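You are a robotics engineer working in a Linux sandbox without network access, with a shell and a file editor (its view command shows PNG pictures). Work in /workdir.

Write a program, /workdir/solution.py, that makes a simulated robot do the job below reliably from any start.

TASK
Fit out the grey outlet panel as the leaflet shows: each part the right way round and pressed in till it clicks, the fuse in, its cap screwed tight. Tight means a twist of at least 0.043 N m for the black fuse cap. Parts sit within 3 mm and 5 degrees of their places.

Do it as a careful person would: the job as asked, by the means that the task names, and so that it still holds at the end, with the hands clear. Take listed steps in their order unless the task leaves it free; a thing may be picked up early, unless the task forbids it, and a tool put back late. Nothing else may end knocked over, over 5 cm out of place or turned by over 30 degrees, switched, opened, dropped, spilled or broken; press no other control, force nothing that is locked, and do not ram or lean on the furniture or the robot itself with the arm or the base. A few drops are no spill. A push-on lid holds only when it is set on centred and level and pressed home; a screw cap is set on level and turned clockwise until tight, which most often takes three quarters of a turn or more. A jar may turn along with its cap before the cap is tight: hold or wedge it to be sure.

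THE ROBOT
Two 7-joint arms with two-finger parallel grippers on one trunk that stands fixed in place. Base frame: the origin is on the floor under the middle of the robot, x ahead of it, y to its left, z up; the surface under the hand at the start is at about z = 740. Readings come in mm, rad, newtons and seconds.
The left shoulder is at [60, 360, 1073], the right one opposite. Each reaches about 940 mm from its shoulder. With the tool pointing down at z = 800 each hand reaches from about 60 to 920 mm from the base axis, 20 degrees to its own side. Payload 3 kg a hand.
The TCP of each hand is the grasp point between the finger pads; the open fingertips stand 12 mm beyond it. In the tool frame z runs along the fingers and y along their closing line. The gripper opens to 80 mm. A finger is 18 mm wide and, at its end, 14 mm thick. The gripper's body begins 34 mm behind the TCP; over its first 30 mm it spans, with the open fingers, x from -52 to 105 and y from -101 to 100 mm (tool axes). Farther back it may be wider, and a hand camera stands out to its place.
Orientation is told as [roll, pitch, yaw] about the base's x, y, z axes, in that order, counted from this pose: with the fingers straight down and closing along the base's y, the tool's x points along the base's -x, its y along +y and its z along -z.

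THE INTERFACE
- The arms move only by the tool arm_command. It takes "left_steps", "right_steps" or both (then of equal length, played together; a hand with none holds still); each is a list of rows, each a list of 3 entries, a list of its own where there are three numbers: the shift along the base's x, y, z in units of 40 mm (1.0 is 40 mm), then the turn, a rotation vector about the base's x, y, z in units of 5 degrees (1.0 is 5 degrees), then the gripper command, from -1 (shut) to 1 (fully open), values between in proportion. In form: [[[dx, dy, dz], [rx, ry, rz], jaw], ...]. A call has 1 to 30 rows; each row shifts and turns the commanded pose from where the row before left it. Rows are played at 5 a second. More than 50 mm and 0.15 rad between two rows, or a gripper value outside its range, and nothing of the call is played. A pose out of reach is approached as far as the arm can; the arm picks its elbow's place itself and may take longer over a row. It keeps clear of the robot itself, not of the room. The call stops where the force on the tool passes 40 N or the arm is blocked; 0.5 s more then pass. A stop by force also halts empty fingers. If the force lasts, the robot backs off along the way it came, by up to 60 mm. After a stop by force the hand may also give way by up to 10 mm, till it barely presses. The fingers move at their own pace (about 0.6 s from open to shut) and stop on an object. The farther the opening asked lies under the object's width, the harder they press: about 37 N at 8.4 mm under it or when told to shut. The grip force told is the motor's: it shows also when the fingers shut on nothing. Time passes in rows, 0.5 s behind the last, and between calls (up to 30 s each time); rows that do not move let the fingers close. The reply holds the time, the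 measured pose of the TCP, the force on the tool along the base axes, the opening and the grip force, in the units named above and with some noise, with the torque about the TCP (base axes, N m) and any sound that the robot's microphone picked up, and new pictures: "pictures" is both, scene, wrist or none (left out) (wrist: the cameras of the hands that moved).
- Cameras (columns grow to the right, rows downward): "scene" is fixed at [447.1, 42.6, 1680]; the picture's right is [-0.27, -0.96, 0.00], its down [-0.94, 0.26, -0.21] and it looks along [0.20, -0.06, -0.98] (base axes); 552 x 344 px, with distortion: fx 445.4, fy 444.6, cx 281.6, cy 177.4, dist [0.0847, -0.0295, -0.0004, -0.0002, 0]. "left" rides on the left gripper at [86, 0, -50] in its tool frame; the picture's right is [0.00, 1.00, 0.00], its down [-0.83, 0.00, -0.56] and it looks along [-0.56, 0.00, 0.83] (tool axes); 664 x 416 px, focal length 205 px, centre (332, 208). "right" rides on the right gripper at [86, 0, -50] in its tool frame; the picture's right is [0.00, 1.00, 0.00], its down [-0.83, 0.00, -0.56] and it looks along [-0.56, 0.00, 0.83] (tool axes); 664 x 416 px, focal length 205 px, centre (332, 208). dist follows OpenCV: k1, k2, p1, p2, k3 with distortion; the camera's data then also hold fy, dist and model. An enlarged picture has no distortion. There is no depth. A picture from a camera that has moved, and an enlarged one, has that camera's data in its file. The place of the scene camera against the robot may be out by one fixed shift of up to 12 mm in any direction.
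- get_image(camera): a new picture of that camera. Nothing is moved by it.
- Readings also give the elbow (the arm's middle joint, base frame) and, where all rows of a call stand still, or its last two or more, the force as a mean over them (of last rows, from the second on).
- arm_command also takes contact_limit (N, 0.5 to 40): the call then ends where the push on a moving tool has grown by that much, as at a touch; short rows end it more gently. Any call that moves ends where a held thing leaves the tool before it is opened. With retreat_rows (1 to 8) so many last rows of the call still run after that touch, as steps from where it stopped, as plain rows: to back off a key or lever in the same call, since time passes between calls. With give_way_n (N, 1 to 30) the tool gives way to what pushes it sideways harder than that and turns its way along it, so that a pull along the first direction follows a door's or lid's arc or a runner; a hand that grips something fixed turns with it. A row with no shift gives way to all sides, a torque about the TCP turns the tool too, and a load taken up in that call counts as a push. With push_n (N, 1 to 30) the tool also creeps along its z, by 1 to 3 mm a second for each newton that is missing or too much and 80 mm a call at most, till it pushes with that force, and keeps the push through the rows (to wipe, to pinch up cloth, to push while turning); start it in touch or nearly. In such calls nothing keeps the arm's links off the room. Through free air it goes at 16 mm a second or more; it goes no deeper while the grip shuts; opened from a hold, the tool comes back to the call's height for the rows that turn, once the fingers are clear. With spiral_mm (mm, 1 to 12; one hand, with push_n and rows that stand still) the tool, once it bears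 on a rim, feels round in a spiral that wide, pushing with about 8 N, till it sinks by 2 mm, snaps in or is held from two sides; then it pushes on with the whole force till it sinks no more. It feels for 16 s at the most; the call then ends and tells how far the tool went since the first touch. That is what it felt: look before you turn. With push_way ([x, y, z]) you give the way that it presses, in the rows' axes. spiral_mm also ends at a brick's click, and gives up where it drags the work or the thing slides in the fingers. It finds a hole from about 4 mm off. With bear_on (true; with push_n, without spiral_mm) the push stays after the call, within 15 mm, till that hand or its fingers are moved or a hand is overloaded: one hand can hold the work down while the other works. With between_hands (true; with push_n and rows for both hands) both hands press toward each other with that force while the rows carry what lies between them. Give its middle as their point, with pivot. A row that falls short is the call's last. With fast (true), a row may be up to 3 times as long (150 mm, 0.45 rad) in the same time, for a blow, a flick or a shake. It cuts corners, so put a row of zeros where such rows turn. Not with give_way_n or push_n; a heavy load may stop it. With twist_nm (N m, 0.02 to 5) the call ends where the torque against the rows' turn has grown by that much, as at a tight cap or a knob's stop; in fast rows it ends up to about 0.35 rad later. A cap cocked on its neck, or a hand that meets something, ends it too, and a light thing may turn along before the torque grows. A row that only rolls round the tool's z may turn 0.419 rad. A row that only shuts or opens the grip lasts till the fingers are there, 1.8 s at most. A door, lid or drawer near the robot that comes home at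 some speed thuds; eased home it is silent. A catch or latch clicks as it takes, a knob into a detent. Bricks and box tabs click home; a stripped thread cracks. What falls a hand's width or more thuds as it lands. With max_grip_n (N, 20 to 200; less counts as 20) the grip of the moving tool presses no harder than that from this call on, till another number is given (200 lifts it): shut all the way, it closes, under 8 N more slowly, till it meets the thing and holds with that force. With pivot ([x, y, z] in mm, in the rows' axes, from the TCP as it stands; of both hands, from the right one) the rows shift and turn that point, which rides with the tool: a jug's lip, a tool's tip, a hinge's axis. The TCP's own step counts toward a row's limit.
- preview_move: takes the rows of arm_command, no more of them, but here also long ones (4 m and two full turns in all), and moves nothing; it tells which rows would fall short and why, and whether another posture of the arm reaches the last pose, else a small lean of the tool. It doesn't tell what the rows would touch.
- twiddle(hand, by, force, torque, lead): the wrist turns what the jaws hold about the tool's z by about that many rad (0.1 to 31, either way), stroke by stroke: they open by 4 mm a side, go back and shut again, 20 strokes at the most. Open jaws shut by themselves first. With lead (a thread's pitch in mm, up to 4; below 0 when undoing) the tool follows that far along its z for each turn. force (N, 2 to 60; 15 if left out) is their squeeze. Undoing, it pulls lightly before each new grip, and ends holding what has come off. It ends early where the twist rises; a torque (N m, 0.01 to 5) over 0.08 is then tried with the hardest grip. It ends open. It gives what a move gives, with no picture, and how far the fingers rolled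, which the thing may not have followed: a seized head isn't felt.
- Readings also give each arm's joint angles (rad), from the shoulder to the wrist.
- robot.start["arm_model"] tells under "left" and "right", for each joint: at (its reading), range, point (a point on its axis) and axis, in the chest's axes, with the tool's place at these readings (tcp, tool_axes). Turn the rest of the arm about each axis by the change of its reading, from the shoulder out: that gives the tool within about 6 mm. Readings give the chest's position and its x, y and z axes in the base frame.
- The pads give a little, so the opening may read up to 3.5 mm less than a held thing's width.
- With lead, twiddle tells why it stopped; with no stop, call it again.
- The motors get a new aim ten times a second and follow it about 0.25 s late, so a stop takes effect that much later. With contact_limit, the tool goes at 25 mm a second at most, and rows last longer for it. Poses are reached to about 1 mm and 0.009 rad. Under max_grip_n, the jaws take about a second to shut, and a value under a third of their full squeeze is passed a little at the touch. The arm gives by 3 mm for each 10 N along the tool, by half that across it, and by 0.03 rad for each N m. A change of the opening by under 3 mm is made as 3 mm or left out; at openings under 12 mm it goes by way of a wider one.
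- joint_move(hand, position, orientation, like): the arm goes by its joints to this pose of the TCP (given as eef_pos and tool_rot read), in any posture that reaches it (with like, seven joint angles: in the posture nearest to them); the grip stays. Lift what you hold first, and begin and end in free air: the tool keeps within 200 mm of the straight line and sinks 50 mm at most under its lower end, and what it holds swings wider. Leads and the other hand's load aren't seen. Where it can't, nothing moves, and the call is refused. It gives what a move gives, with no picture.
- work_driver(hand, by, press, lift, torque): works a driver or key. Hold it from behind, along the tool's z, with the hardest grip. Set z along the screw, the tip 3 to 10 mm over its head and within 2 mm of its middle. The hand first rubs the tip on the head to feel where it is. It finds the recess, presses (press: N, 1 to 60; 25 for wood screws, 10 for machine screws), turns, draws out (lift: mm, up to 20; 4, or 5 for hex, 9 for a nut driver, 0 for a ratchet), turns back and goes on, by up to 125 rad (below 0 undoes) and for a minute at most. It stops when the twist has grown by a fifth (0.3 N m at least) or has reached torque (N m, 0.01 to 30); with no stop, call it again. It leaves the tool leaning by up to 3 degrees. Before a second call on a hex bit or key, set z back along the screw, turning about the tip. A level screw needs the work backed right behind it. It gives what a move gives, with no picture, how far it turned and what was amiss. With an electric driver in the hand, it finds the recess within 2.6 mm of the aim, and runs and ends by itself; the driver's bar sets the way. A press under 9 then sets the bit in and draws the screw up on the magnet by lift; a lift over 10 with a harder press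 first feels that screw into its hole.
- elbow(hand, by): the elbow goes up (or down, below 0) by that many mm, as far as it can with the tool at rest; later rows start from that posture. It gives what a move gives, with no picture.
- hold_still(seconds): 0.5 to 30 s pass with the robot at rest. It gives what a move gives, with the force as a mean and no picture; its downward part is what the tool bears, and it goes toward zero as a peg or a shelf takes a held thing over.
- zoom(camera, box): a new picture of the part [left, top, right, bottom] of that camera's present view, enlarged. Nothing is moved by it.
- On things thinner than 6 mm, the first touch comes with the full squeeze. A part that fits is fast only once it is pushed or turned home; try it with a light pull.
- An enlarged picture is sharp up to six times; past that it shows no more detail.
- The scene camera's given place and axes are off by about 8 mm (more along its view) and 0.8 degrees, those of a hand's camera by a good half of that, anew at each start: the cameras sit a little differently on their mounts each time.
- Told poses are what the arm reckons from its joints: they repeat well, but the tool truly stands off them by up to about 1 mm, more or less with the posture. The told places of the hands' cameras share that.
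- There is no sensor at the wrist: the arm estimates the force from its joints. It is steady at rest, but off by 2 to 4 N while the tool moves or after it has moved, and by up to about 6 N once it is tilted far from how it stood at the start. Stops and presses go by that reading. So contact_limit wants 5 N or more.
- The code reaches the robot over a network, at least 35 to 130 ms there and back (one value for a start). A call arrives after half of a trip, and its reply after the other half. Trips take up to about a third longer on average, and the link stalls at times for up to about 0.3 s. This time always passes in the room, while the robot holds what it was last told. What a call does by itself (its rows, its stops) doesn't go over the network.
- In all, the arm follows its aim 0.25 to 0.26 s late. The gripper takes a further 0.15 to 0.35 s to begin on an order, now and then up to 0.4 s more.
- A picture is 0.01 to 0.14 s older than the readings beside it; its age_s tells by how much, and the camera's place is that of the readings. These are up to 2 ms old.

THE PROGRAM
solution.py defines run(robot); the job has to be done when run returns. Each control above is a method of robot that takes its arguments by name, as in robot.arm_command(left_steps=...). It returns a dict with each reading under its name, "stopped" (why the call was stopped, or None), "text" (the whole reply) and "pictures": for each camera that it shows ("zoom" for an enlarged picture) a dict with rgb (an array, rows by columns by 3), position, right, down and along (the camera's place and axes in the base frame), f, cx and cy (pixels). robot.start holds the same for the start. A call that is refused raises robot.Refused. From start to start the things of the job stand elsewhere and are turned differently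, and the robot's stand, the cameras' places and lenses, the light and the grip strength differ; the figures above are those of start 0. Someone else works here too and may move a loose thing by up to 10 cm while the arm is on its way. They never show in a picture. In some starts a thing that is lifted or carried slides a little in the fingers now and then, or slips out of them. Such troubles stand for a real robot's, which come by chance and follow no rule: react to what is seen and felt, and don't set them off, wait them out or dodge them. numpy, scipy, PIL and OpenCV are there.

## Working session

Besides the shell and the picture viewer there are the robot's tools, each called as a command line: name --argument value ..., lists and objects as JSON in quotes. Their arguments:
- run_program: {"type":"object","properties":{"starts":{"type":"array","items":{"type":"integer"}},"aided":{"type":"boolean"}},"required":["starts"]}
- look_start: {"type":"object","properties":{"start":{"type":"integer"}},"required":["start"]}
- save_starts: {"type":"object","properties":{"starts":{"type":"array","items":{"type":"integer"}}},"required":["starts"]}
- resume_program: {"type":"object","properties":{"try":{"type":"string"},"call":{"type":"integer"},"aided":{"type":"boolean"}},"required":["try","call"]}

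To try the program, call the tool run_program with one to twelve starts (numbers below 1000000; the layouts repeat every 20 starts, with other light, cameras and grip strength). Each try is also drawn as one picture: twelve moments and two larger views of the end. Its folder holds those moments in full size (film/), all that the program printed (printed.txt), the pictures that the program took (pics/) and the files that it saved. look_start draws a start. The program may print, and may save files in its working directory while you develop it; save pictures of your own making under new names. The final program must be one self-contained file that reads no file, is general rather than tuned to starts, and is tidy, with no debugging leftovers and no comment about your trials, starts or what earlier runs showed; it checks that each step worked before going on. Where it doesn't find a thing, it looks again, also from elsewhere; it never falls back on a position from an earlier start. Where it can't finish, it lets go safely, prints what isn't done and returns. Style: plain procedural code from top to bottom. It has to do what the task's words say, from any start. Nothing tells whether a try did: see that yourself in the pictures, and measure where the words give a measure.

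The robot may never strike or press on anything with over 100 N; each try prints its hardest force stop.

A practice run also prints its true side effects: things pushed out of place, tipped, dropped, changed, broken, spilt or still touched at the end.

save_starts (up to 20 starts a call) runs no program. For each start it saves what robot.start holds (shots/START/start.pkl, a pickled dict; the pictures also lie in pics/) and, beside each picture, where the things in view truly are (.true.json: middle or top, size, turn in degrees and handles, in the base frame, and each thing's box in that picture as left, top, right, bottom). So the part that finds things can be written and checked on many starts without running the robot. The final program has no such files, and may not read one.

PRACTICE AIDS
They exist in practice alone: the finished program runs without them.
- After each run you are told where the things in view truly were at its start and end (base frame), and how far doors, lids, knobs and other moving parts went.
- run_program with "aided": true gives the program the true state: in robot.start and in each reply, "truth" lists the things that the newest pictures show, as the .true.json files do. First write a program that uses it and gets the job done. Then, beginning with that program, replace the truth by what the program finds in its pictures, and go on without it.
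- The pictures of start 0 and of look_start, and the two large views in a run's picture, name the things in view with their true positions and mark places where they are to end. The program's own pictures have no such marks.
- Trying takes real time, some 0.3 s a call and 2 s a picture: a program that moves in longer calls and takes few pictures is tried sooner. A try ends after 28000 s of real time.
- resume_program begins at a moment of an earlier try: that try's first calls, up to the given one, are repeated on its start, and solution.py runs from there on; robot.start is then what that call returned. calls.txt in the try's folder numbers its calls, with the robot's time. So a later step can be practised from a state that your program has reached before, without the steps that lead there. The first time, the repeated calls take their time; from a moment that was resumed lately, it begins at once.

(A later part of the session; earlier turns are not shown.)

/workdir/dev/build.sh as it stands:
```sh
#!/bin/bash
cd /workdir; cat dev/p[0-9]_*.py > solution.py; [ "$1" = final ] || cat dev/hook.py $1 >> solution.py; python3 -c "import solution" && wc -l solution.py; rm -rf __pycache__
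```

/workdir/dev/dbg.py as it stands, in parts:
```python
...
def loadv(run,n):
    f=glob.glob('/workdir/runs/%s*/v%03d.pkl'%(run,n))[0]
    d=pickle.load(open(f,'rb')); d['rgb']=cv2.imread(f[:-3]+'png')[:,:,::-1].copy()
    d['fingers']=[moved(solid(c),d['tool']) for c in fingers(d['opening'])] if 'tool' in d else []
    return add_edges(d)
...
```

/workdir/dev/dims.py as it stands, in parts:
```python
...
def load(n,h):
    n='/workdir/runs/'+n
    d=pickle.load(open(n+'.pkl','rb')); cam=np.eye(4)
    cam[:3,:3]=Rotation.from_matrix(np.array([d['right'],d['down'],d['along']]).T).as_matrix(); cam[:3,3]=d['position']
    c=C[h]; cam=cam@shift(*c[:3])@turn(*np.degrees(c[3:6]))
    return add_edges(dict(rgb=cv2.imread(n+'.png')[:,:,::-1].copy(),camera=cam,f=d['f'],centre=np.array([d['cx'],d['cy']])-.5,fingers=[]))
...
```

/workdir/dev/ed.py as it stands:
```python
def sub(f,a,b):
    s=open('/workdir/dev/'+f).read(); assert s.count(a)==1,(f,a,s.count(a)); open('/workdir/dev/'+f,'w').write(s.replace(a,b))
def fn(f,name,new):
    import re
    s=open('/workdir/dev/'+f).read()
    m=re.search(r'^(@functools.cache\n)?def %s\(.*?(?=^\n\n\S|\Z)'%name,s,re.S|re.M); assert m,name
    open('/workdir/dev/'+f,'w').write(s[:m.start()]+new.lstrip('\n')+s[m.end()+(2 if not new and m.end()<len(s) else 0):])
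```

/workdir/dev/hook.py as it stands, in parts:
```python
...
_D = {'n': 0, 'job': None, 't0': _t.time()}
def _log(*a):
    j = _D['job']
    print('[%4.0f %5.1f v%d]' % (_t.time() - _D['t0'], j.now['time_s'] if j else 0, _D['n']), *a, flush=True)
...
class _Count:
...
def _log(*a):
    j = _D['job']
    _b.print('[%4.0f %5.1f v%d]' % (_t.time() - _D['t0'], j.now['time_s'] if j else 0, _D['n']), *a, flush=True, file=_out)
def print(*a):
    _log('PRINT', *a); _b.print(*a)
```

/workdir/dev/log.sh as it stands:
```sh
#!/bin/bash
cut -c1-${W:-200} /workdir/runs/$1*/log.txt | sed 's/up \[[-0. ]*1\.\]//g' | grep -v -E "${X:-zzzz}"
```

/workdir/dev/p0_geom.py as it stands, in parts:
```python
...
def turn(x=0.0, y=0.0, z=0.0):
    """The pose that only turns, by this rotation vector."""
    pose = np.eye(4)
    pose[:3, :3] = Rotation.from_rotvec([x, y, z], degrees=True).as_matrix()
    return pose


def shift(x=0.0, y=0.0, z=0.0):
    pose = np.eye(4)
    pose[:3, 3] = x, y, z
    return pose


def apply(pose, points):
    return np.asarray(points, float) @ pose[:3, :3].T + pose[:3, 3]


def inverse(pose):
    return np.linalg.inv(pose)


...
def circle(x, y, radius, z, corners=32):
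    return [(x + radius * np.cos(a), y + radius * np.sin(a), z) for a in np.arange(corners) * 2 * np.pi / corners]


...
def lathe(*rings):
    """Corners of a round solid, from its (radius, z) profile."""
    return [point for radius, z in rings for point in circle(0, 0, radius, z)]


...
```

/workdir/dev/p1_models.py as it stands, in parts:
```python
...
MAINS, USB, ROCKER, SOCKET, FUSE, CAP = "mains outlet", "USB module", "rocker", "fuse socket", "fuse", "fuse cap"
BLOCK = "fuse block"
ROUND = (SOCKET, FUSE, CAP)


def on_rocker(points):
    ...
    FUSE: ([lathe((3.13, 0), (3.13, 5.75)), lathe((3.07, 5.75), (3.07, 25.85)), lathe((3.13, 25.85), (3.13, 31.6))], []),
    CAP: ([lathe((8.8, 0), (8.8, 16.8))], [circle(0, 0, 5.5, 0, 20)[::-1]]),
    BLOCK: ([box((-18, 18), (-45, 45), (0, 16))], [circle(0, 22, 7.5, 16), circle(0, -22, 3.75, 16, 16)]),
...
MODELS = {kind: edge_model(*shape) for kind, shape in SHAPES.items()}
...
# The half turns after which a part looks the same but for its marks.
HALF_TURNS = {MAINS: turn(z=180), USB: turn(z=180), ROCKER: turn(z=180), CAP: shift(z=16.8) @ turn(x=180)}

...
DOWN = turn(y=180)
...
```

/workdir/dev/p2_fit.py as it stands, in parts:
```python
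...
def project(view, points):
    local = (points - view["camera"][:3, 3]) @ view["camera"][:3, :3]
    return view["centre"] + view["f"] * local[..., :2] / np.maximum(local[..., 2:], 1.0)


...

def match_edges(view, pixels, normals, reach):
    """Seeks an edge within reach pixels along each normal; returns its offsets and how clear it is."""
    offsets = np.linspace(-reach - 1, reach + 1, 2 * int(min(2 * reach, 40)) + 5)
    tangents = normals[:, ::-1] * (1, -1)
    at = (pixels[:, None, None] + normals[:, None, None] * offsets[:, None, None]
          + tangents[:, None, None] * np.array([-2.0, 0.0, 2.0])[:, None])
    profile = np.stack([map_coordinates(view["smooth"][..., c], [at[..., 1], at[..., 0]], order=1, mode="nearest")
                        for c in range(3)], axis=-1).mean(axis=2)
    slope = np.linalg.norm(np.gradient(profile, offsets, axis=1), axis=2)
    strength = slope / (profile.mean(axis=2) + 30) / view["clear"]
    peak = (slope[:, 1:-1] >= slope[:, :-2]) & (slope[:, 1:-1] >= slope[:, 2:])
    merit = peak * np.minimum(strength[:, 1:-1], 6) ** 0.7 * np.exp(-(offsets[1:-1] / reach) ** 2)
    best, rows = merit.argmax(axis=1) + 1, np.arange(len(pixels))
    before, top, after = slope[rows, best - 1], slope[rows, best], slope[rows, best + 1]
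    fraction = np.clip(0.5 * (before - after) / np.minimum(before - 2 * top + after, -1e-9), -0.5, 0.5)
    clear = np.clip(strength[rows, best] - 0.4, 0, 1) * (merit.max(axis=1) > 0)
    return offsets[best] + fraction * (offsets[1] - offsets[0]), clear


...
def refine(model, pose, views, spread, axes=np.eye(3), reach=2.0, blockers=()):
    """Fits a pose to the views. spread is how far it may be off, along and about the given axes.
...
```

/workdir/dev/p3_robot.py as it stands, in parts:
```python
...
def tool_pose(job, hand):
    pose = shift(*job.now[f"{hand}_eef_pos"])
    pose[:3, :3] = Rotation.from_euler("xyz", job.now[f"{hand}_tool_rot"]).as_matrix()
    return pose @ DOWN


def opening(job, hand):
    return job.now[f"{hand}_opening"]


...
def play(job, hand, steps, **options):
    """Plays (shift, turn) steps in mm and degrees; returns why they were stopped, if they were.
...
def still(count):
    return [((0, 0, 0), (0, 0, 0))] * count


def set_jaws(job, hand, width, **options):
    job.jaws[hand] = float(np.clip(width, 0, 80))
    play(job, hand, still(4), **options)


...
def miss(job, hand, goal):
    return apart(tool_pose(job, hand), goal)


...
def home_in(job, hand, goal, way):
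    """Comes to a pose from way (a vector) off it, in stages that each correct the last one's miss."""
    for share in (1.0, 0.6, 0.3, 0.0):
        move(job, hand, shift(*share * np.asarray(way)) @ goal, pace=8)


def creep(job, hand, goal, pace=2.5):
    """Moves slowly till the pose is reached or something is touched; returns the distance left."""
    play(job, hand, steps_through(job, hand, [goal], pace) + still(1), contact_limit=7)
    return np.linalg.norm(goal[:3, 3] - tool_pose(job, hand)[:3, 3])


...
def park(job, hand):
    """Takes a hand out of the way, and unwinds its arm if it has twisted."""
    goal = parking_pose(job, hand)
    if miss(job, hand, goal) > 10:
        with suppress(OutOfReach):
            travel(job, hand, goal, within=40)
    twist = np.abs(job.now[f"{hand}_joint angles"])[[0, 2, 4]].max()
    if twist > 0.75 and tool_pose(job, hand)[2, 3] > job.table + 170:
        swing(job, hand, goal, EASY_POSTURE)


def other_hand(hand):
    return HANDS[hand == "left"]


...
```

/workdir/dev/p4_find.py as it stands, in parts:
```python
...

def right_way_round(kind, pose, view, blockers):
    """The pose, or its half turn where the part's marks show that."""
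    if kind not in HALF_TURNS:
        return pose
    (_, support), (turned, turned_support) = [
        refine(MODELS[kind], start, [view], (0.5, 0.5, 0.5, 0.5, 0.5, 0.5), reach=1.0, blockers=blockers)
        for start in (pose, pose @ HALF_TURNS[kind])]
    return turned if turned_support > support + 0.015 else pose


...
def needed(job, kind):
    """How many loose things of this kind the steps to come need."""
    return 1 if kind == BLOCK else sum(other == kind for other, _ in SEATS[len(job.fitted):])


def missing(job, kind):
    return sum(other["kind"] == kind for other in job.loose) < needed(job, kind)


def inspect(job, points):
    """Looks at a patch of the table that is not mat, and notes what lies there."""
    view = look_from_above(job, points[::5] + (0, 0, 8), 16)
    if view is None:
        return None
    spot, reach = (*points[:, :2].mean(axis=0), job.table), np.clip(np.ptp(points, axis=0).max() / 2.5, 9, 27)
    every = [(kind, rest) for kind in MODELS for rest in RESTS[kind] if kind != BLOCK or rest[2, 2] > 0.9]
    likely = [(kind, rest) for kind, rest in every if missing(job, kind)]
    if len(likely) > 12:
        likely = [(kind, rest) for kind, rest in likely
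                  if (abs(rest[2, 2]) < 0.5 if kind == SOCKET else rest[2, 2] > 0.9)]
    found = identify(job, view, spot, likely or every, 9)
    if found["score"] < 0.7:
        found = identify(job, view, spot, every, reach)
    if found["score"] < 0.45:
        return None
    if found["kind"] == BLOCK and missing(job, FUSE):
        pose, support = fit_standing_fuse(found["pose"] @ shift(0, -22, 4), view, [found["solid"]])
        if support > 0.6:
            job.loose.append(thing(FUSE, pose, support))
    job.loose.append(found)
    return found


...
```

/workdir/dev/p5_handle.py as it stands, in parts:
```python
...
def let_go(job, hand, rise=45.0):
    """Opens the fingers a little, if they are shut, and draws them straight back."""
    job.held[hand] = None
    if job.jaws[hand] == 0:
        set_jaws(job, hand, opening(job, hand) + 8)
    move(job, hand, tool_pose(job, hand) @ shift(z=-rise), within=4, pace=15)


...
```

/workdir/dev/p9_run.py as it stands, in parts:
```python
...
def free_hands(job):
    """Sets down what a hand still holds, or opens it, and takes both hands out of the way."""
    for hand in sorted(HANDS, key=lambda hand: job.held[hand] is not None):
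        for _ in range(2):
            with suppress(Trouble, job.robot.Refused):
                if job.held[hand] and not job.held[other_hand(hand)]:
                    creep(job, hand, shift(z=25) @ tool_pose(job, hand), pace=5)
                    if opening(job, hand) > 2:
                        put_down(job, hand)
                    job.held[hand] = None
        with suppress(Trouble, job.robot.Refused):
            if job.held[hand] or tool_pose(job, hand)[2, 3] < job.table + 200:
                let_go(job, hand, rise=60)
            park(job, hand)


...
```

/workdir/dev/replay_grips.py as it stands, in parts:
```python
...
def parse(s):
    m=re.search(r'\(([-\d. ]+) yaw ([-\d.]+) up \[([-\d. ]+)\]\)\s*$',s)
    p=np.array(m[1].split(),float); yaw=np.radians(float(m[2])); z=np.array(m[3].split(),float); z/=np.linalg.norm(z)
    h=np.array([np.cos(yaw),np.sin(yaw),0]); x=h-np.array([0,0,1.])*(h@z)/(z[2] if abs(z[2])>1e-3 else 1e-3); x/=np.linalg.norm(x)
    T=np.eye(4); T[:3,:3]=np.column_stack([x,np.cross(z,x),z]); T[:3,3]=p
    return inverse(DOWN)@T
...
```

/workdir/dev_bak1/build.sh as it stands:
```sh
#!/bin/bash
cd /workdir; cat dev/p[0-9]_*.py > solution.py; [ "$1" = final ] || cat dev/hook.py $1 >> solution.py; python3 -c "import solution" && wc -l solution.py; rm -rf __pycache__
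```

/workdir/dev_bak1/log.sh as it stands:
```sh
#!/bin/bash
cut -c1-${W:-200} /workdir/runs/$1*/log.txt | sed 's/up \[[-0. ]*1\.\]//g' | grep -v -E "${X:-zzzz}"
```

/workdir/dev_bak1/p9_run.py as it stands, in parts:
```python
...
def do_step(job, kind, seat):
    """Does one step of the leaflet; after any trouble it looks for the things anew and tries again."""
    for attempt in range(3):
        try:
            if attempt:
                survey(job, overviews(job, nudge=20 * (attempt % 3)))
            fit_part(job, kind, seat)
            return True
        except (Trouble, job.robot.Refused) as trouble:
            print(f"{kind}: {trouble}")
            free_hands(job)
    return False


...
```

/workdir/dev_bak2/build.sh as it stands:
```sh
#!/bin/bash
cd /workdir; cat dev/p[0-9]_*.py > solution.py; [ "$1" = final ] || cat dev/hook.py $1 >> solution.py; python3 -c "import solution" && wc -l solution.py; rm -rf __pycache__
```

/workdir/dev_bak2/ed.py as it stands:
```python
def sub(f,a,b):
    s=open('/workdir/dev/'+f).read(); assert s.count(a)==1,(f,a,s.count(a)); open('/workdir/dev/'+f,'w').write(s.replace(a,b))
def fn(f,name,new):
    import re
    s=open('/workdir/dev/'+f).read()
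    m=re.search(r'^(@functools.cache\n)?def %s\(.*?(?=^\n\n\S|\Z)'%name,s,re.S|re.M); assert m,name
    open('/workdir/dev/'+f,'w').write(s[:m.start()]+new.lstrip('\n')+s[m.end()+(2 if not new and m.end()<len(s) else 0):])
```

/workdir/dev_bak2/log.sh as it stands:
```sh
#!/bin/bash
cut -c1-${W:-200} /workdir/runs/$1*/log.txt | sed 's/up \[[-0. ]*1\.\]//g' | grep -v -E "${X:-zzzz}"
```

resume_program --try "024_start16" --call 251 --aided true

```text
start 16: the program ran to its end; ended at 579 s after 34 calls; force stops 0; side effects: none; picture: runs/025_start16/film.png
truly, at the start (base frame, mm): white cartridge fuse middle [675.0, -212.0, 760.0], turned 90.0 degrees; black mains outlet middle [638.0, 240.0, 752.0], turned -22.0 degrees; black mains outlet middle [750.0, 369.0, 752.0], turned 163.0 degrees; grey usb module middle [770.0, 56.0, 752.0], turned 155.0 degrees; red rocker middle [516.0, 112.0, 754.0], turned 15.0 degrees; black fuse socket middle [544.0, 50.0, 749.0], turned 17.0 degrees; black fuse cap middle [501.0, -54.0, 748.0], turned 165.0 degrees; grey outlet panel middle [630.0, 30.0, 775.0], turned -90.0 degrees
truly, at the end (base frame, mm): white cartridge fuse middle [609.0, -19.0, 776.0], turned -45.0 degrees; black mains outlet middle [647.0, 32.0, 768.0], turned -90.0 degrees; black mains outlet middle [613.0, 32.0, 768.0], turned -90.0 degrees; grey usb module middle [630.0, 82.0, 768.0], turned -90.0 degrees; red rocker middle [644.0, -19.0, 771.0], turned -90.0 degrees; black fuse socket middle [609.0, -19.0, 768.0], turned 4.0 degrees; black fuse cap middle [609.0, -19.0, 788.0], turned 167.0 degrees
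```

```bash
cd /workdir; W=900 dev/log.sh 025_start16
```

```text
[ 234 431.5 v0] STEP 6 fuse cap call 251
[ 237 437.6 v0] unwound right [0.691, -0.963, -0.831, 2.756, -0.695, 1.243, 0.396] [0.236, -0.724, -0.419, 2.793, -0.318, 1.049, 0.077]
[ 237 437.6 v1] grasp fuse cap right fit (500.9 -53.8 760.5 yaw -0.9 ) open 33 gap 31.6 reach 74
[ 240 442.2 v2] again 0.87 (500.2 -54.0 740.3 yaw -2.2 ) was (500.9 -53.8 740.5 yaw -0.9 )
[ 243 449.1 v2] closed (500.6 -54.1 760.5 yaw -2.1 ) open 16.6 F [-0.3 -0.2  0.8] grip (-0.5 -0.0 -20.3 yaw -0.0 )
[ 244 450.7 v3] grip 0.93 (0.1 0.1 -20.6 yaw -0.1 up [ 0.03 -0.    1.  ])
[ 247 453.1 v4] grip 0.93 (-0.0 0.0 -20.6 yaw -0.2 up [0.04 0.01 1.  ])
[ 248 453.1 v5] panel 0.91 right (630.0 29.7 776.0 yaw 0.0 )
[ 253 459.6 v5] inserted (608.3 -19.1 802.5 yaw 0.3 up [-0.04 -0.01  1.  ]) open 16.6 F [-0.2  0.2  0.7] part-seat [0.01 0.13 2.92]
[ 329 534.2 v5]    reply None ['fingers rolled: 17.453', 'strokes: 7']
[ 329 534.2 v5] twiddled (608.1 -20.2 798.1 yaw -100.6 up [ 0.01 -0.01  1.  ]) open 27.9 F [0.7 0.1 1. ] [0.873, 0.723, -0.339, 1.806, 0.377, 0.684, 2.07] [-0.02, 0.09, 0.07]
[ 349 557.1 v5]    reply the twist at the wrist rose to the torque asked for ['fingers rolled: 1.117', 'strokes: 3', 'stopped: the twist at the wrist rose to the torque asked for']
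[ 349 557.1 v5] twiddled (608.3 -19.0 798.0 yaw 2.4 up [ 0.01 -0.    1.  ]) open 27.9 F [ 0.7 -0.9  0.2] [0.545, 0.688, 0.01, 1.817, 0.002, 0.646, 0.51] [0.27, 0.22, 0.0]
[ 358 569.6 v5]    reply the twist at the wrist rose to the torque asked for ['fingers rolled: 0.035', 'strokes: 2', 'stopped: the twist at the wrist rose to the torque asked for']
[ 358 569.6 v5] twiddled (608.4 -19.0 798.0 yaw -0.0 up [ 0.01 -0.    1.  ]) open 28.1 F [-0.3 -0.4  0.5] [0.553, 0.688, 0.003, 1.815, 0.01, 0.646, 0.546] [0.27, -0.09, 0.02]
[ 361 573.8 v6] panel 0.90 right (629.9 30.0 775.8 yaw 0.1 up [ 0.01 -0.01  1.  ])
[ 362 573.8 v7] height fuse cap -0.21 0.92
[ 362 573.8 v7] call 283
[ 364 578.6 v7] [{'name': 'white cartridge fuse', 'centre': [609.0, -19.0, 776.0], 'size': [6.0, 6.0, 32.0], 'yaw': -45.0, 'tilt': 0, 'foot_top_z': [760.0, 792.0]}, {'name': 'black mains outlet', 'centre': [647.0, 32.0, 768.0], 'size': [46.0, 26.0, 24.0], 'yaw': -90.0, 'tilt': 0, 'foot_top_z': [756.0, 781.0]}, {'name': 'black mains outlet', 'centre': [613.0, 32.0, 768.0], 'size': [46.0, 26.0, 24.0], 'yaw': -90.0, 'tilt': 0, 'foot_top_z': [756.0, 781.0]}, {'name': 'grey usb module', 'centre': [630.0, 82.0, 768.0], 'size': [24.0, 28.0, 24.0], 'yaw': -90.0, 'tilt': 0, 'foot_top_z': [756.0, 781.0]}, {'name': 'red rocker', 'centre': [644.0, -19.0, 771.0], 'size': [25.0, 32.0, 29.0], 'yaw': -90.0, 'tilt': 0, 'foot_top_z': [756.0, 785.0]}, {'name': 'black fuse socket', 'centre': [609.0, -19.0, 768.0], 'size': [19.0, 19.0, 36.0], 'yaw': 4.0, 'tilt': 0, 'foot_top_z': [750.0, 786.0]}, {'name': 'bl
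```

```bash
cd /workdir; cat > dev/x_torque.py <<'EOF'
def run(robot):
    state, start, n = pickle.load(open('/workdir/runs/025_start16/step7.pkl', 'rb'))
    job = SimpleNamespace(**{"failed_grasps": [], **state}); job.robot = _Count(robot); job.robot.start = start; job.robot.n = n; _D['job'] = job
    hand = 'right'
    job.jaws[hand] = 26
    home_in(job, hand, shift(608.4, -19.1, 799) @ turn(z=45) @ DOWN, (0, 0, 30))
    set_jaws(job, hand, 0, max_grip_n=25)
    def show(tag):
        r = job.robot.hold_still(seconds=1.5)
        t = job.robot.get_image(camera='right')['truth']
        _log(tag, 'yaw %.1f' % np.degrees(r['right_tool_rot'][2]), r['right_torque'], [(x['name'][-6:], x['yaw']) for x in t if 'cap' in x['name'] or 'usb' in x['name'] or 'socket' in x['name']])
    show('start')
    for k in range(8):
        play(job, hand, [((0,0,0),(0,0,-0.5))] + still(1)); show('cw')
    for k in range(30):
        play(job, hand, [((0,0,0),(0,0,0.5 if k < 20 else 2))] + still(1)); show('ccw')
    let_go(job, hand)
EOF
dev/build.sh dev/x_torque.py
```

```text
1583 solution.py
```

resume_program --try "025_start16" --call 283 --aided true

```text
start 16: the program ran to its end; ended at 710 s after 123 calls; force stops 0; side effects: none; picture: runs/026_start16/film.png
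truly, at the start (base frame, mm): white cartridge fuse middle [675.0, -212.0, 760.0], turned 90.0 degrees; black mains outlet middle [638.0, 240.0, 752.0], turned -22.0 degrees; black mains outlet middle [750.0, 369.0, 752.0], turned 163.0 degrees; grey usb module middle [770.0, 56.0, 752.0], turned 155.0 degrees; red rocker middle [516.0, 112.0, 754.0], turned 15.0 degrees; black fuse socket middle [544.0, 50.0, 749.0], turned 17.0 degrees; black fuse cap middle [501.0, -54.0, 748.0], turned 165.0 degrees; grey outlet panel middle [630.0, 30.0, 775.0], turned -90.0 degrees
truly, at the end (base frame, mm): black mains outlet middle [647.0, 32.0, 768.0], turned -90.0 degrees; black mains outlet middle [613.0, 32.0, 768.0], turned -90.0 degrees; grey usb module middle [630.0, 82.0, 768.0], turned -90.0 degrees; red rocker middle [644.0, -19.0, 771.0], turned -90.0 degrees; black fuse socket middle [609.0, -19.0, 768.0], turned 4.0 degrees; black fuse cap middle [609.0, -19.0, 788.0], turned -166.0 degrees; grey outlet panel middle [630.0, 30.0, 775.0], turned -90.0 degrees; leaflet middle [928.0, 103.0, 873.0], turned -84.0 degrees
```

```bash
cd /workdir; W=200 dev/log.sh 026_start16
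```

```text
[ 134 582.1 v0] start yaw 44.8 [0.07, -0.01, 0.08] [('module', -90.0), ('socket', 4.0), ('se cap', 167.0)]
[ 138 585.4 v0] cw yaw 44.4 [-0.05, 0.0, 0.1] [('module', -90.0), ('socket', 3.0), ('se cap', 167.0)]
[ 143 588.6 v0] cw yaw 44.1 [-0.04, -0.01, 0.16] [('module', -90.0), ('socket', 3.0), ('se cap', 166.0)]
[ 148 591.8 v0] cw yaw 43.9 [-0.05, 0.02, 0.2] [('module', -90.0), ('socket', 3.0), ('se cap', 166.0)]
[ 153 595.0 v0] cw yaw 43.2 [-0.04, 0.04, 0.19] [('module', -90.0), ('socket', 3.0), ('se cap', 166.0)]
[ 157 598.2 v0] cw yaw 42.7 [0.02, 0.04, 0.21] [('module', -90.0), ('socket', 3.0), ('se cap', 166.0)]
[ 161 601.5 v0] cw yaw 42.3 [-0.02, 0.03, 0.2] [('module', -90.0), ('socket', 3.0), ('se cap', 166.0)]
[ 166 604.7 v0] cw yaw 41.8 [-0.03, 0.01, 0.2] [('module', -90.0), ('socket', 3.0), ('se cap', 166.0)]
[ 171 607.9 v0] cw yaw 41.1 [0.05, 0.04, 0.23] [('module', -90.0), ('socket', 3.0), ('se cap', 166.0)]
[ 177 611.1 v0] ccw yaw 41.4 [0.02, 0.05, 0.15] [('module', -90.0), ('socket', 3.0), ('se cap', 166.0)]
[ 181 614.4 v0] ccw yaw 41.9 [-0.09, 0.0, 0.06] [('module', -90.0), ('socket', 3.0), ('se cap', 167.0)]
[ 186 617.6 v0] ccw yaw 42.4 [-0.05, 0.06, 0.03] [('module', -90.0), ('socket', 4.0), ('se cap', 167.0)]
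[ 191 620.9 v0] ccw yaw 42.8 [-0.1, 0.02, -0.03] [('module', -90.0), ('socket', 4.0), ('se cap', 167.0)]
[ 196 624.1 v0] ccw yaw 43.2 [-0.13, 0.05, -0.05] [('module', -90.0), ('socket', 4.0), ('se cap', 168.0)]
[ 201 627.3 v0] ccw yaw 43.5 [-0.09, 0.04, -0.03] [('module', -90.0), ('socket', 4.0), ('se cap', 168.0)]
[ 206 630.5 v0] ccw yaw 44.2 [-0.14, 0.0, -0.04] [('module', -90.0), ('socket', 4.0), ('se cap', 169.0)]
[ 212 633.7 v0] ccw yaw 44.6 [-0.04, -0.08, -0.02] [('module', -90.0), ('socket', 4.0), ('se cap', 169.0)]
[ 217 636.9 v0] ccw yaw 45.2 [-0.06, 0.07, -0.04] [('module', -90.0), ('socket', 4.0), ('se cap', 170.0)]
[ 222 640.2 v0] ccw yaw 45.6 [-0.06, 0.1, -0.04] [('module', -90.0), ('socket', 4.0), ('se cap', 170.0)]
[ 228 643.4 v0] ccw yaw 46.2 [0.04, 0.08, -0.05] [('module', -90.0), ('socket', 4.0), ('se cap', 171.0)]
[ 234 646.6 v0] ccw yaw 46.6 [-0.1, 0.1, -0.06] [('module', -90.0), ('socket', 4.0), ('se cap', 171.0)]
[ 239 649.9 v0] ccw yaw 47.3 [-0.16, 0.1, -0.03] [('module', -90.0), ('socket', 4.0), ('se cap', 172.0)]
[ 245 653.1 v0] ccw yaw 47.7 [-0.15, 0.15, -0.02] [('module', -90.0), ('socket', 4.0), ('se cap', 172.0)]
[ 251 656.3 v0] ccw yaw 48.0 [-0.15, 0.07, -0.02] [('module', -90.0), ('socket', 4.0), ('se cap', 172.0)]
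[ 256 659.5 v0] ccw yaw 48.6 [-0.08, 0.0, -0.02] [('module', -90.0), ('socket', 4.0), ('se cap', 173.0)]
[ 262 662.7 v0] ccw yaw 49.3 [-0.08, 0.03, -0.04] [('module', -90.0), ('socket', 4.0), ('se cap', 173.0)]
[ 268 665.9 v0] ccw yaw 49.7 [-0.12, -0.02, -0.05] [('module', -90.0), ('socket', 4.0), ('se cap', 174.0)]
[ 273 669.1 v0] ccw yaw 50.0 [-0.09, 0.05, -0.04] [('module', -90.0), ('socket', 4.0), ('se cap', 174.0)]
[ 278 672.4 v0] ccw yaw 50.7 [-0.18, 0.06, -0.05] [('module', -90.0), ('socket', 4.0), ('se cap', 175.0)]
[ 283 675.6 v0] ccw yaw 52.7 [-0.07, 0.05, -0.05] [('module', -90.0), ('socket', 4.0), ('se cap', 177.0)]
[ 289 678.8 v0] ccw yaw 54.9 [-0.09, 0.02, 0.03] [('module', -90.0), ('socket', 4.0), ('se cap', 179.0)]
[ 294 682.0 v0] ccw yaw 56.9 [-0.1, 0.26, 0.01] [('module', -90.0), ('socket', 4.0), ('se cap', -179.0)]
[ 299 685.3 v0] ccw yaw 58.8 [-0.04, 0.09, 0.02] [('module', -90.0), ('socket', 4.0), ('se cap', -177.0)]
[ 305 688.5 v0] ccw yaw 60.7 [-0.12, -0.07, 0.06] [('module', -90.0), ('socket', 4.0), ('se cap', -175.0)]
[ 311 691.7 v0] ccw yaw 62.9 [0.06, 0.01, 0.03] [('module', -90.0), ('socket', 4.0), ('se cap', -173.0)]
[ 316 694.9 v0] ccw yaw 64.7 [0.07, 0.04, 0.0] [('module', -90.0), ('socket', 4.0), ('se cap', -172.0)]
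[ 321 698.1 v0] ccw yaw 66.9 [0.07, 0.05, 0.0] [('module', -90.0), ('socket', 4.0), ('se cap', -169.0)]
[ 326 701.4 v0] ccw yaw 68.9 [0.0, -0.03, 0.0] [('module', -90.0), ('socket', 4.0), ('se cap', -167.0)]
[ 331 704.6 v0] ccw yaw 70.8 [0.12, 0.03, 0.0] [('module', -90.0), ('socket', 4.0), ('se cap', -165.0)]
```

```bash
cd /workdir; cat > /tmp/e4.py <<'EOF'
exec(open('/workdir/dev/ed.py').read())
sub('p1_models.py','''    CAP: ([lathe((8.8, 0), (8.8, 16.8))], [circle(0, 0, 5.5, 0, 20)[::-1]]),''','''    CAP: ([lathe((8.8, 0), (8.8, CAP_HEIGHT))], []),''')
sub('p1_models.py','''CAP: shift(z=16.8) @ turn(x=180)}''','''CAP: shift(z=CAP_HEIGHT) @ turn(x=180)}''')
sub('p1_models.py','''ROUND = (SOCKET, FUSE, CAP)
''','''ROUND = (SOCKET, FUSE, CAP)
CAP_HEIGHT = 16.8
''')
fn('p4_find.py','right_way_round','''
def cap_reversed(pose, view):
    """Whether the end of the cap that faces the camera shows a bore where it should be closed, or the reverse."""
    eye = apply(inverse(pose), view["camera"][:3, 3])
    end = CAP_HEIGHT if eye[2] > CAP_HEIGHT / 2 else 0.0
    if abs(eye[2] - CAP_HEIGHT / 2) < CAP_HEIGHT / 2 + 0.25 * np.linalg.norm(eye):
        return False
    middle, rim = (np.median(colours_at(view, project(view, apply(pose, circle(0, 0, radius, end)))), axis=0)
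                   for radius in (3.5, 7.0))
    bored = np.linalg.norm(middle - rim) > 0.2 * (rim.mean() + 10)
    return bored == (end > 0)


def right_way_round(kind, pose, view, blockers):
    """The pose, or its half turn where the part's marks show that."""
    if kind not in HALF_TURNS:
        return pose
    if kind == CAP:
        return pose @ HALF_TURNS[CAP] if cap_reversed(pose, view) else pose
    (_, support), (turned, turned_support) = [
        refine(MODELS[kind], start, [view], (0.5, 0.5, 0.5, 0.5, 0.5, 0.5), reach=1.0, blockers=blockers)
        for start in (pose, pose @ HALF_TURNS[kind])]
    return turned if turned_support > support + 0.015 else pose
''')
sub('p2_fit.py','''    profile = np.stack([map_coordinates(view["smooth"][..., c], [at[..., 1], at[..., 0]], order=1, mode="nearest")
                        for c in range(3)], axis=-1).mean(axis=2)
''','''    profile = colours_at(view, at).mean(axis=2)
''')
sub('p2_fit.py','''def match_edges(''','''def colours_at(view, pixels):
    return np.stack([map_coordinates(view["smooth"][..., c], [pixels[..., 1], pixels[..., 0]], order=1, mode="nearest")
                     for c in range(3)], axis=-1)


def match_edges(''')
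sub('p3_robot.py','''    twist = np.abs(job.now[f"{hand}_joint angles"])[[0, 2, 4]].max()
    if twist > 0.75 and tool_pose(job, hand)[2, 3] > job.table + 170:
''','''    twisted = np.abs(job.now[f"{hand}_joint angles"])[[0, 2, 4]].max() > 0.75 or miss(job, hand, goal) > 40
    if twisted and tool_pose(job, hand)[2, 3] > job.table + 170:
''')
sub('p9_run.py','''        for _ in range(2):
            with suppress(Trouble, job.robot.Refused):
                if job.held[hand] and not job.held[other_hand(hand)]:
                    creep(job, hand, shift(z=25) @ tool_pose(job, hand), pace=5)
''','''        for attempt in range(3):
            with suppress(Trouble, job.robot.Refused):
                if job.held[hand] and not job.held[other_hand(hand)]:
                    creep(job, hand, shift(z=25) @ tool_pose(job, hand), pace=5)
                    if attempt and opening(job, hand) > 2:
                        park(job, hand)
''')
EOF
python3 /tmp/e4.py; cat > /tmp/t3.py <<'EOF'
__name__='x'
exec(open('/workdir/dev/replay_grips.py').read())
def ratio(pose,view):
    eye = apply(inverse(pose), view["camera"][:3, 3])
    end = CAP_HEIGHT if eye[2] > CAP_HEIGHT / 2 else 0.0
    middle, rim = (np.median(colours_at(view, project(view, apply(pose, circle(0, 0, radius, end)))), axis=0) for radius in (3.5, 7.0))
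    return 'cos %.2f ratio %.2f'%(abs(eye[2]-end)/np.linalg.norm(eye), np.linalg.norm(middle - rim) / (rim.mean() + 10)), middle.round(), rim.round(), cap_reversed(pose,view)
for f in sorted(glob.glob('/workdir/runs/0[12]*/log.txt')):
    run=f.split('/')[-2]; kind=None; cnt=0
    for l in open(f):
        m=re.match(r'\[.*? v(\d+)\] (\w+)',l)
        if not m: continue
        if m[2]=='grasp': kind=[k for k in sorted(MODELS,key=len,reverse=True) if 'grasp '+k in l][0]
        try:
            if m[2]=='again' and kind==CAP: pose=DOWN@parse(l.split(' was')[0]); v=loadv(run,int(m[1]))
            elif m[2]=='identify' and 'fuse cap' in l: pose=DOWN@parse(l); v=loadv(run,int(m[1]))
            elif m[2]=='grip' and kind==CAP: v=loadv(run,int(m[1])); pose=v['tool']@parse(l)
            else: continue
        except Exception as e: continue
        r=ratio(pose,v); cnt+=1
        if float(r[0][-4:])>0.06 or cnt==1: print(run,m[1],m[2],*r)
EOF
python3 /tmp/t3.py | head -80
```

```text
017_start1 25 identify cos 0.55 ratio 0.01 [32. 68. 67.] [31. 68. 66.] False
017_start10 25 identify cos 0.81 ratio 0.04 [43. 44. 52.] [42. 44. 51.] False
017_start10 76 grip cos 0.47 ratio 0.11 [29. 30. 34.] [26. 28. 31.] False
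017_start3 24 identify cos 0.83 ratio 0.00 [59. 62. 68.] [59. 62. 68.] False
017_start3 69 grip cos 0.47 ratio 0.12 [37. 40. 41.] [34. 36. 38.] False
017_start3 70 grip cos 0.47 ratio 0.16 [38. 40. 42.] [33. 36. 37.] False
017_start5 23 identify cos 0.83 ratio 0.01 [57. 62. 70.] [57. 62. 69.] False
017_start5 71 grip cos 0.44 ratio 0.12 [37. 42. 47.] [35. 38. 43.] False
017_start5 72 grip cos 0.43 ratio 0.17 [44. 47. 51.] [39. 42. 46.] False
017_start6 25 identify cos 0.82 ratio 0.02 [47. 49. 55.] [48. 50. 55.] False
017_start6 66 again cos 0.71 ratio 0.15 [45. 47. 52.] [50. 52. 58.] False
017_start6 67 grip cos 0.44 ratio 0.09 [62. 63. 69.] [58. 60. 66.] False
017_start6 68 grip cos 0.46 ratio 0.11 [45. 47. 50.] [42. 43. 47.] False
017_start7 23 identify cos 0.81 ratio 0.01 [39. 41. 47.] [38. 41. 46.] False
017_start7 73 grip cos 0.45 ratio 0.08 [33. 35. 38.] [31. 33. 36.] False
017_start7 74 grip cos 0.45 ratio 0.15 [35. 38. 41.] [31. 34. 37.] False
017_start8 24 identify cos 0.82 ratio 0.01 [54. 58. 62.] [53. 58. 61.] False
017_start8 69 grip cos 0.49 ratio 0.12 [34. 37. 38.] [31. 34. 35.] False
017_start8 70 grip cos 0.48 ratio 0.14 [42. 45. 46.] [38. 41. 42.] False
017_start9 24 identify cos 0.81 ratio 0.01 [54. 56. 62.] [54. 57. 62.] False
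020_start11 24 identify cos 0.82 ratio 0.02 [62. 63. 68.] [62. 64. 68.] False
020_start11 104 grip cos 0.47 ratio 0.20 [41. 43. 44.] [36. 37. 38.] False
020_start11 105 grip cos 0.47 ratio 0.15 [39. 41. 41.] [36. 37. 37.] False
020_start12 25 identify cos 0.83 ratio 0.00 [61. 62. 67.] [60. 62. 67.] False
020_start12 74 grip cos 0.45 ratio 0.15 [47. 49. 51.] [43. 45. 46.] False
020_start12 75 grip cos 0.45 ratio 0.14 [43. 44. 46.] [39. 40. 42.] False
023_start13 24 identify cos 0.81 ratio 0.01 [49. 48. 51.] [49. 48. 51.] False
023_start14 27 identify cos 0.81 ratio 0.00 [45. 48. 52.] [45. 48. 52.] False
024_start14 27 identify cos 0.81 ratio 0.01 [52. 55. 61.] [52. 55. 62.] False
024_start14 76 grip cos 0.51 ratio 0.12 [38. 40. 44.] [35. 37. 40.] False
024_start14 77 grip cos 0.50 ratio 0.14 [37. 39. 42.] [34. 35. 38.] False
024_start15 25 identify cos 0.81 ratio 0.01 [53. 54. 57.] [53. 54. 57.] False
024_start15 75 grip cos 0.45 ratio 0.08 [42. 43. 44.] [39. 40. 41.] False
024_start15 76 grip cos 0.45 ratio 0.14 [43. 43. 44.] [39. 39. 40.] False
024_start16 25 identify cos 0.81 ratio 0.01 [50. 55. 63.] [50. 54. 63.] False
024_start16 74 grip cos 0.41 ratio 0.17 [42. 46. 51.] [38. 41. 46.] False
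024_start16 75 grip cos 0.41 ratio 0.17 [44. 48. 53.] [39. 42. 48.] False
024_start17 23 identify cos 0.89 ratio 0.34 [161. 168. 181.] [112. 155. 168.] False
024_start17 93 grip cos 0.46 ratio 0.14 [38. 41. 44.] [35. 37. 40.] False
024_start18 23 identify cos 0.83 ratio 0.01 [44. 43. 46.] [44. 43. 45.] False
024_start18 84 grip cos 0.50 ratio 0.08 [71. 69. 71.] [68. 65. 68.] False
024_start18 85 grip cos 0.50 ratio 0.14 [33. 32. 32.] [30. 29. 29.] False
024_start19 24 identify cos 0.82 ratio 0.01 [33. 37. 43.] [33. 37. 43.] False
024_start19 82 grip cos 0.46 ratio 0.12 [28. 31. 35.] [25. 29. 33.] False
024_start19 83 grip cos 0.61 ratio 0.20 [28. 31. 35.] [24. 27. 30.] True
024_start19 100 again cos 0.60 ratio 0.83 [2. 3. 3.] [10. 15. 16.] True
024_start19 102 again cos 0.59 ratio 0.81 [3. 3. 4.] [11. 16. 17.] True
024_start19 110 again cos 0.59 ratio 0.78 [2. 2. 3.] [ 9. 13. 14.] True
024_start19 112 again cos 0.59 ratio 0.82 [2. 2. 3.] [10. 14. 16.] True
024_start19 120 again cos 0.58 ratio 0.80 [2. 2. 3.] [ 9. 14. 15.] True
024_start19 122 again cos 0.59 ratio 0.81 [2. 2. 3.] [ 9. 14. 15.] True
024_start19 130 again cos 0.59 ratio 0.81 [2. 2. 3.] [ 9. 14. 15.] True
024_start19 132 again cos 0.59 ratio 0.74 [2. 2. 3.] [ 8. 12. 13.] True
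024_start19 140 again cos 0.58 ratio 0.76 [2. 2. 3.] [ 8. 12. 14.] True
024_start19 142 again cos 0.60 ratio 0.78 [2. 2. 3.] [ 8. 13. 14.] True
024_start19 150 again cos 0.58 ratio 0.77 [2. 2. 3.] [ 8. 13. 14.] True
024_start19 152 again cos 0.59 ratio 0.74 [2. 2. 2.] [ 7. 12. 12.] True
024_start19 160 again cos 0.59 ratio 0.80 [2. 2. 3.] [ 9. 14. 15.] True
024_start19 162 again cos 0.58 ratio 0.78 [2. 2. 3.] [ 9. 13. 14.] True
024_start19 170 again cos 0.59 ratio 0.77 [2. 2. 3.] [ 8. 13. 13.] True
024_start19 172 again cos 0.59 ratio 0.78 [2. 2. 3.] [ 8. 13. 14.] True
025_start16 2 again cos 0.71 ratio 0.02 [47. 51. 58.] [47. 52. 59.] False
025_start16 3 grip cos 0.42 ratio 0.16 [50. 55. 61.] [45. 50. 55.] False
025_start16 4 grip cos 0.41 ratio 0.13 [50. 55. 61.] [46. 51. 56.] False
```

```bash
cd /workdir; cat > /tmp/e5.py <<'EOF'
exec(open('/workdir/dev/ed.py').read())
sub('p4_find.py','''    middle, rim = (np.median(colours_at(view, project(view, apply(pose, circle(0, 0, radius, end)))), axis=0)
                   for radius in (3.5, 7.0))
    bored = np.linalg.norm(middle - rim) > 0.2 * (rim.mean() + 10)
    return bored == (end > 0)
''','''    middle, rim = (np.median(colours_at(view, project(view, apply(pose, circle(0, 0, radius, end)))).mean(axis=1))
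                   for radius in (3.5, 7.0))
    return (middle < 0.7 * rim) == (end > 0)
''')
EOF
python3 /tmp/e5.py; W=190 X='leaflet|panel 0|reply None|push|grip 0' dev/log.sh 024_start17
```

```text
[  15  25.5 v5] panel (631.7 30.0 776.0 yaw -0.1 )
[  30  46.2 v12] cal left [ 0.57 -1.83  0.44] [ 0.1  -0.13 -0.15] panel (630.3 29.8 776.8 yaw -0.1 )
[  52  75.7 v19] cal right [ -4.13  -4.8  -10.15] [-0.36  0.49 -0.17] panel (629.1 30.4 776.0 yaw 0.1 )
[  58  88.0 v19] unwound right [-0.813, -0.805, 0.614, 2.78, 0.487, 1.115, -0.585] [0.236, -0.724, -0.421, 2.793, -0.314, 1.051, 0.07]
[  63  92.0 v20] identify [767. 152. 740.] 7 9 0.95 mains outlet (762.1 149.6 760.8 yaw 15.3 )
[  68  96.1 v21] identify [544. 124. 740.] 7 9 0.19 fuse block (548.8 115.3 739.9 yaw -166.3 up [ 0.01 -0.    1.  ])
[ 100  96.1 v21] identify [544. 124. 740.] 29 27 0.88 mains outlet (543.0 145.7 760.6 yaw 103.8 )
[ 108 112.9 v22] identify [545.  98. 740.] 6 9 0.86 USB module (542.9 90.1 760.4 yaw -97.8 )
[ 111 115.9 v23] flipped
[ 111 115.9 v23] identify [548. 110. 740.] 5 9 0.21 fuse cap (543.2 99.2 756.8 yaw 0.0 )
[ 118 115.9 v23] identify [548. 110. 740.] 29 10 0.48 fuse (566.7 98.5 743.1 yaw 82.4 up [-0.99  0.13  0.  ])
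[ 123 124.5 v24] identify [773.  81. 740.] 4 9 0.98 fuse socket (776.6 72.4 748.8 yaw -96.4 up [ 0.57 -0.81  0.11])
[ 130 133.3 v25] identify [ 617. -112.  740.] 11 9 0.82 fuse cap (616.2 -112.2 740.3 yaw -1.5 )
[ 135 138.1 v26] identify [ 676. -190.  740.] 8 9 0.99 fuse block (674.2 -189.4 740.1 yaw 0.1 )
[ 140 143.1 v27] identify [ 554. -316.  740.] 7 9 0.79 rocker (553.8 -312.8 759.3 yaw -130.8 )
[ 140 143.1 v27] STEP 0 mains outlet call 63
[ 143 148.4 v28] grasp mains outlet right fit (543.0 145.7 771.1 yaw 103.8 ) open 61 gap 17.6 reach 59
[ 145 153.0 v29] again 0.99 (541.9 145.9 759.9 yaw 104.0 ) was (543.0 145.7 760.6 yaw 103.8 )
[ 148 160.3 v29] TROUBLE in close_on the fingers stopped at 0 mm, not on the mains outlet ['(380.2 419.4 1029.8 yaw 0.0 ) open 80.1 F [-1.  -0.1  0.6]', '(541.5 145.6 770.6 y
[ 148 160.3 v29] PRINT The mains outlet: the fingers stopped at 0 mm, not on the mains outlet
[ 155 172.7 v31] height mains outlet None 0.27
[ 161 187.0 v33] unwound left [-0.841, -0.817, 0.642, 2.777, 0.504, 1.126, -0.606] [0.236, -0.726, -0.419, 2.794, -0.318, 1.049, 0.08]
[ 173 202.0 v36] identify [529. 229. 740.] 6 9 0.95 mains outlet (528.3 227.5 760.6 yaw 100.3 up [-0.01  0.    1.  ])
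[ 178 206.7 v37] identify [767. 152. 740.] 6 9 0.94 mains outlet (762.0 150.1 761.1 yaw 15.4 )
[ 178 206.7 v37] grasp mains outlet left fit (762.0 150.1 771.6 yaw 15.4 ) open 61 gap 10.6 reach 54
[ 181 210.8 v38] again 0.97 (762.0 149.8 761.2 yaw 15.5 ) was (762.0 150.1 761.1 yaw 15.4 )
[ 184 217.7 v38] closed (761.5 149.5 772.6 yaw 15.7 up [-0.   -0.01  1.  ]) open 44.8 F [-1.   1.2  2.1] grip (0.5 -0.0 -11.2 yaw -0.2 )
[ 193 229.4 v41] inserted (646.4 32.2 792.3 yaw 0.3 up [0.   0.01 1.  ]) open 44.8 F [-0.7  0.2  0. ] part-seat [-0.13  0.02  3.87]
[ 197 236.5 v41]    reply stopped in row 4 (left hand): the force on the tool changed by as much as was asked; the commanded pose now li []
[ 197 236.5 v41] creep left 1.5 off [0.33 0.1  1.44] (647.5 32.1 795.0 yaw 0.0 ) open 13.6 F [-0.3 -1.1  0.6]
[ 202 241.9 v43] height mains outlet -0.1 1.00
[ 202 241.9 v43] STEP 1 mains outlet call 120
[ 204 246.6 v44] grasp mains outlet left fit (528.3 227.5 771.1 yaw -79.7 ) open 61 gap 61.3 reach 136
[ 207 250.6 v45] again 1.00 (528.2 227.0 760.6 yaw 100.4 up [-0.    0.01  1.  ]) was (528.3 227.5 760.6 yaw 100.3 up [-0.01  0.    1.  ])
[ 210 257.5 v45] closed (528.7 227.3 772.1 yaw -79.6 up [0.01 0.01 1.  ]) open 44.8 F [-0.8  0.9  0.9] grip (0.1 -0.1 -11.4 yaw 179.9 up [-0.   -0.01  1.  ])
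[ 222 270.6 v48] inserted (613.9 31.8 792.5 yaw -179.7 up [-0.   -0.01  1.  ]) open 44.8 F [-0.8  0.2  1.2] part-seat [-0.19  0.3   3.69]
[ 226 277.9 v48]    reply stopped in row 4 (left hand): the force on the tool changed by as much as was asked; the commanded pose now li []
[ 237 287.7 v50] height mains outlet -0.08 1.00
[ 237 287.7 v50] STEP 2 USB module call 150
[ 240 294.8 v51] grasp USB module right fit (543.0 90.1 769.9 yaw -7.8 ) open 43 gap 11.6 reach 59
[ 242 299.2 v52] again 0.95 (541.7 90.4 760.4 yaw -97.6 ) was (542.9 90.1 760.4 yaw -97.8 )
[ 246 306.2 v52] closed (541.5 90.3 770.0 yaw -7.4 ) open 26.9 F [-2.  -0.7  0.3] grip (0.1 0.0 -9.4 yaw -90.2 )
[ 257 319.3 v55] inserted (630.0 81.9 790.0 yaw 90.4 up [0.   0.01 1.  ]) open 26.9 F [-1.6 -0.6  0.2] part-seat [ 0.22 -0.36  4.19]
[ 261 326.2 v55] creep left 2.0 off [0.58 0.23 1.9 ] (630.1 82.3 794.1 yaw 89.9 ) open 0.0 F [-2.9 -0.5  5.2]
[ 274 339.0 v57] height USB module 0.51 0.89
[ 274 339.0 v57] STEP 3 rocker call 182
[ 276 344.0 v58] grasp rocker right fit (553.8 -312.8 768.3 yaw -40.8 ) open 47 gap 46.3 reach 64
[ 278 347.0 v59] again 0.89 (553.2 -312.9 759.8 yaw -130.6 up [ 0.01 -0.    1.  ]) was (553.8 -312.8 759.3 yaw -130.8 )
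[ 281 353.9 v59] closed (552.9 -312.8 768.9 yaw -40.7 ) open 30.8 F [ 0.1 -1.   0.5] grip (0.2 -0.0 -9.2 yaw -89.9 up [ 0.01 -0.    1.  ])
[ 292 367.8 v62] inserted (644.2 -20.1 790.6 yaw 89.9 up [ 0.   -0.01  1.  ]) open 30.8 F [-0.3  0.6 -0.4] part-seat [ 0.15 -0.62  4.93]
[ 303 383.6 v64] height rocker -0.19 0.90
[ 303 383.6 v64] STEP 4 fuse socket call 211
[ 305 388.3 v65] grasp fuse socket left pass (766.8 86.2 754.0 yaw -54.6 ) open 29 gap 12.0 reach 26
[ 308 392.5 v66] again 1.00 (775.9 72.5 750.3 yaw -95.2 up [ 0.57 -0.81  0.12]) was (776.6 72.4 748.8 yaw -96.4 up [ 0.57 -0.81  0.11])
[ 311 399.3 v66] closed (765.4 86.7 755.2 yaw -54.7 up [-0.01  0.    1.  ]) open 12.9 F [ 0.4 -1.3  0.7] grip (17.7 0.0 -4.7 yaw -40.9 up [0.99 0.   0.12])
[ 330 420.6 v69] closed (469.4 -27.8 877.2 yaw 89.9 up [ 0.01 -0.68  0.73]) open 9.4 F [-1.4 -4.7  1.7] grip (0.1 0.0 -16.5 yaw 174.1 )
[ 348 441.6 v72] inserted (608.8 -19.5 796.0 yaw 0.1 up [0.01 0.   1.  ]) open 9.4 F [-0.7 -0.6  0. ] part-seat [ 0.12 -0.4   3.62]
[ 352 449.0 v72]    reply stopped in row 4 (right hand): the force on the tool changed by as much as was asked; the commanded pose now l []
[ 352 449.0 v72] creep left 1.3 off [ 0.08 -0.15  1.26] (608.2 -19.0 799.4 yaw 0.1 ) open 0.0 F [-0.7 -0.1  3. ]
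[ 368 458.8 v74] height fuse socket -0.06 0.92
[ 368 458.8 v74] STEP 5 fuse call 257
[ 371 465.0 v75] grasp fuse right pass (557.8 99.7 753.2 yaw 172.3 ) open 15 gap 3.9 reach 70
[ 374 471.4 v76] TROUBLE in look_again the fuse is no longer where it was seen ['(379.8 420.1 1029.9 yaw -0.1 ) open 20.6 F [-1.1 -0.9  1.2]', '(557.6 99.8 809.3 yaw 172.4 up [-
[ 374 471.4 v76] PRINT The fuse: the fuse is no longer where it was seen
[ 382 483.9 v78] height fuse None 0.37
[ 397 509.8 v83] identify [ 677. -190.  740.] 4 9 0.99 fuse block (674.2 -189.5 740.0 yaw 0.1 )
[ 397 509.8 v83] fuse 0.87 (673.6 -211.3 743.9 yaw 0.1 up [ 0.01 -0.    1.  ])
[ 397 509.8 v83] grasp fuse right fit (673.9 -211.4 777.9 yaw 135.1 ) open 21 gap 9.9 reach 79
[ 400 516.2 v84] fuse 0.97 (673.7 -211.0 743.9 yaw 0.1 up [ 0.02 -0.01  1.  ])
[ 400 516.2 v84] again 0.97 (673.7 -211.0 743.9 yaw 0.1 up [ 0.02 -0.01  1.  ]) was (673.6 -211.3 743.9 yaw 0.1 up [ 0.01 -0.    1.  ])
[ 404 523.5 v84] closed (674.6 -211.4 777.9 yaw 135.1 up [ 0.   -0.01  1.  ]) open 5.2 F [ 0.  -0.8  1.1] grip (0.9 -0.0 -33.8 yaw -134.9 up [-0.02  0.    1.  ])
[ 416 538.1 v87] inserted (610.3 -19.3 800.8 yaw 0.1 up [ 0.02 -0.01  1.  ]) open 5.2 F [-0.6  0.4  1.4] part-seat [-0.08 -0.22  7.53]
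[ 420 542.9 v89] height fuse 0.05 0.98
[ 420 542.9 v89] STEP 6 fuse cap call 302
[ 422 547.7 v90] grasp fuse cap right fit (616.2 -112.2 760.3 yaw 28.5 ) open 33 gap 12.4 reach 114
[ 424 551.7 v91] again 0.85 (616.4 -112.4 740.4 yaw -0.1 ) was (616.2 -112.2 740.3 yaw -1.5 )
[ 427 558.6 v91] closed (616.5 -112.8 760.9 yaw 29.8 ) open 17.1 F [-0.3 -0.8  0.8] grip (0.0 0.0 -20.5 yaw -29.9 )
[ 436 569.0 v94] inserted (607.3 -19.2 803.4 yaw 0.3 up [-0.05  0.01  1.  ]) open 17.1 F [-0.7 -0.5  0.8] part-seat [0.26 0.06 3.26]
[ 525 659.4 v94]    reply the twist at the wrist rose to the torque asked for ['fingers rolled: 0.733', 'strokes: 2', 'stopped: the twist at the wrist rose to the torque asked for']
[ 536 671.8 v94]    reply the twist at the wrist rose to the torque asked for ['fingers rolled: 0.035', 'strokes: 2', 'stopped: the twist at the wrist rose to the torque asked for']
[ 539 674.8 v96] height fuse cap -0.17 0.77
[ 541 681.0 v96] PRINT The panel is fitted out.
```

```bash
cd /workdir; cat > /tmp/e6.py <<'EOF'
exec(open('/workdir/dev/ed.py').read())
sub('p4_find.py','''    if found["kind"] == BLOCK and missing(job, FUSE):''','''    if found["kind"] == BLOCK and needed(job, FUSE):''')
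EOF
python3 /tmp/e6.py; echo '{"4":["panel"],"5":["panel","mat"],"6":["seat","panel","side"]}' > dev/chaos.json; dev/build.sh dev/x_chaos.py
```

```text
1619 solution.py
```

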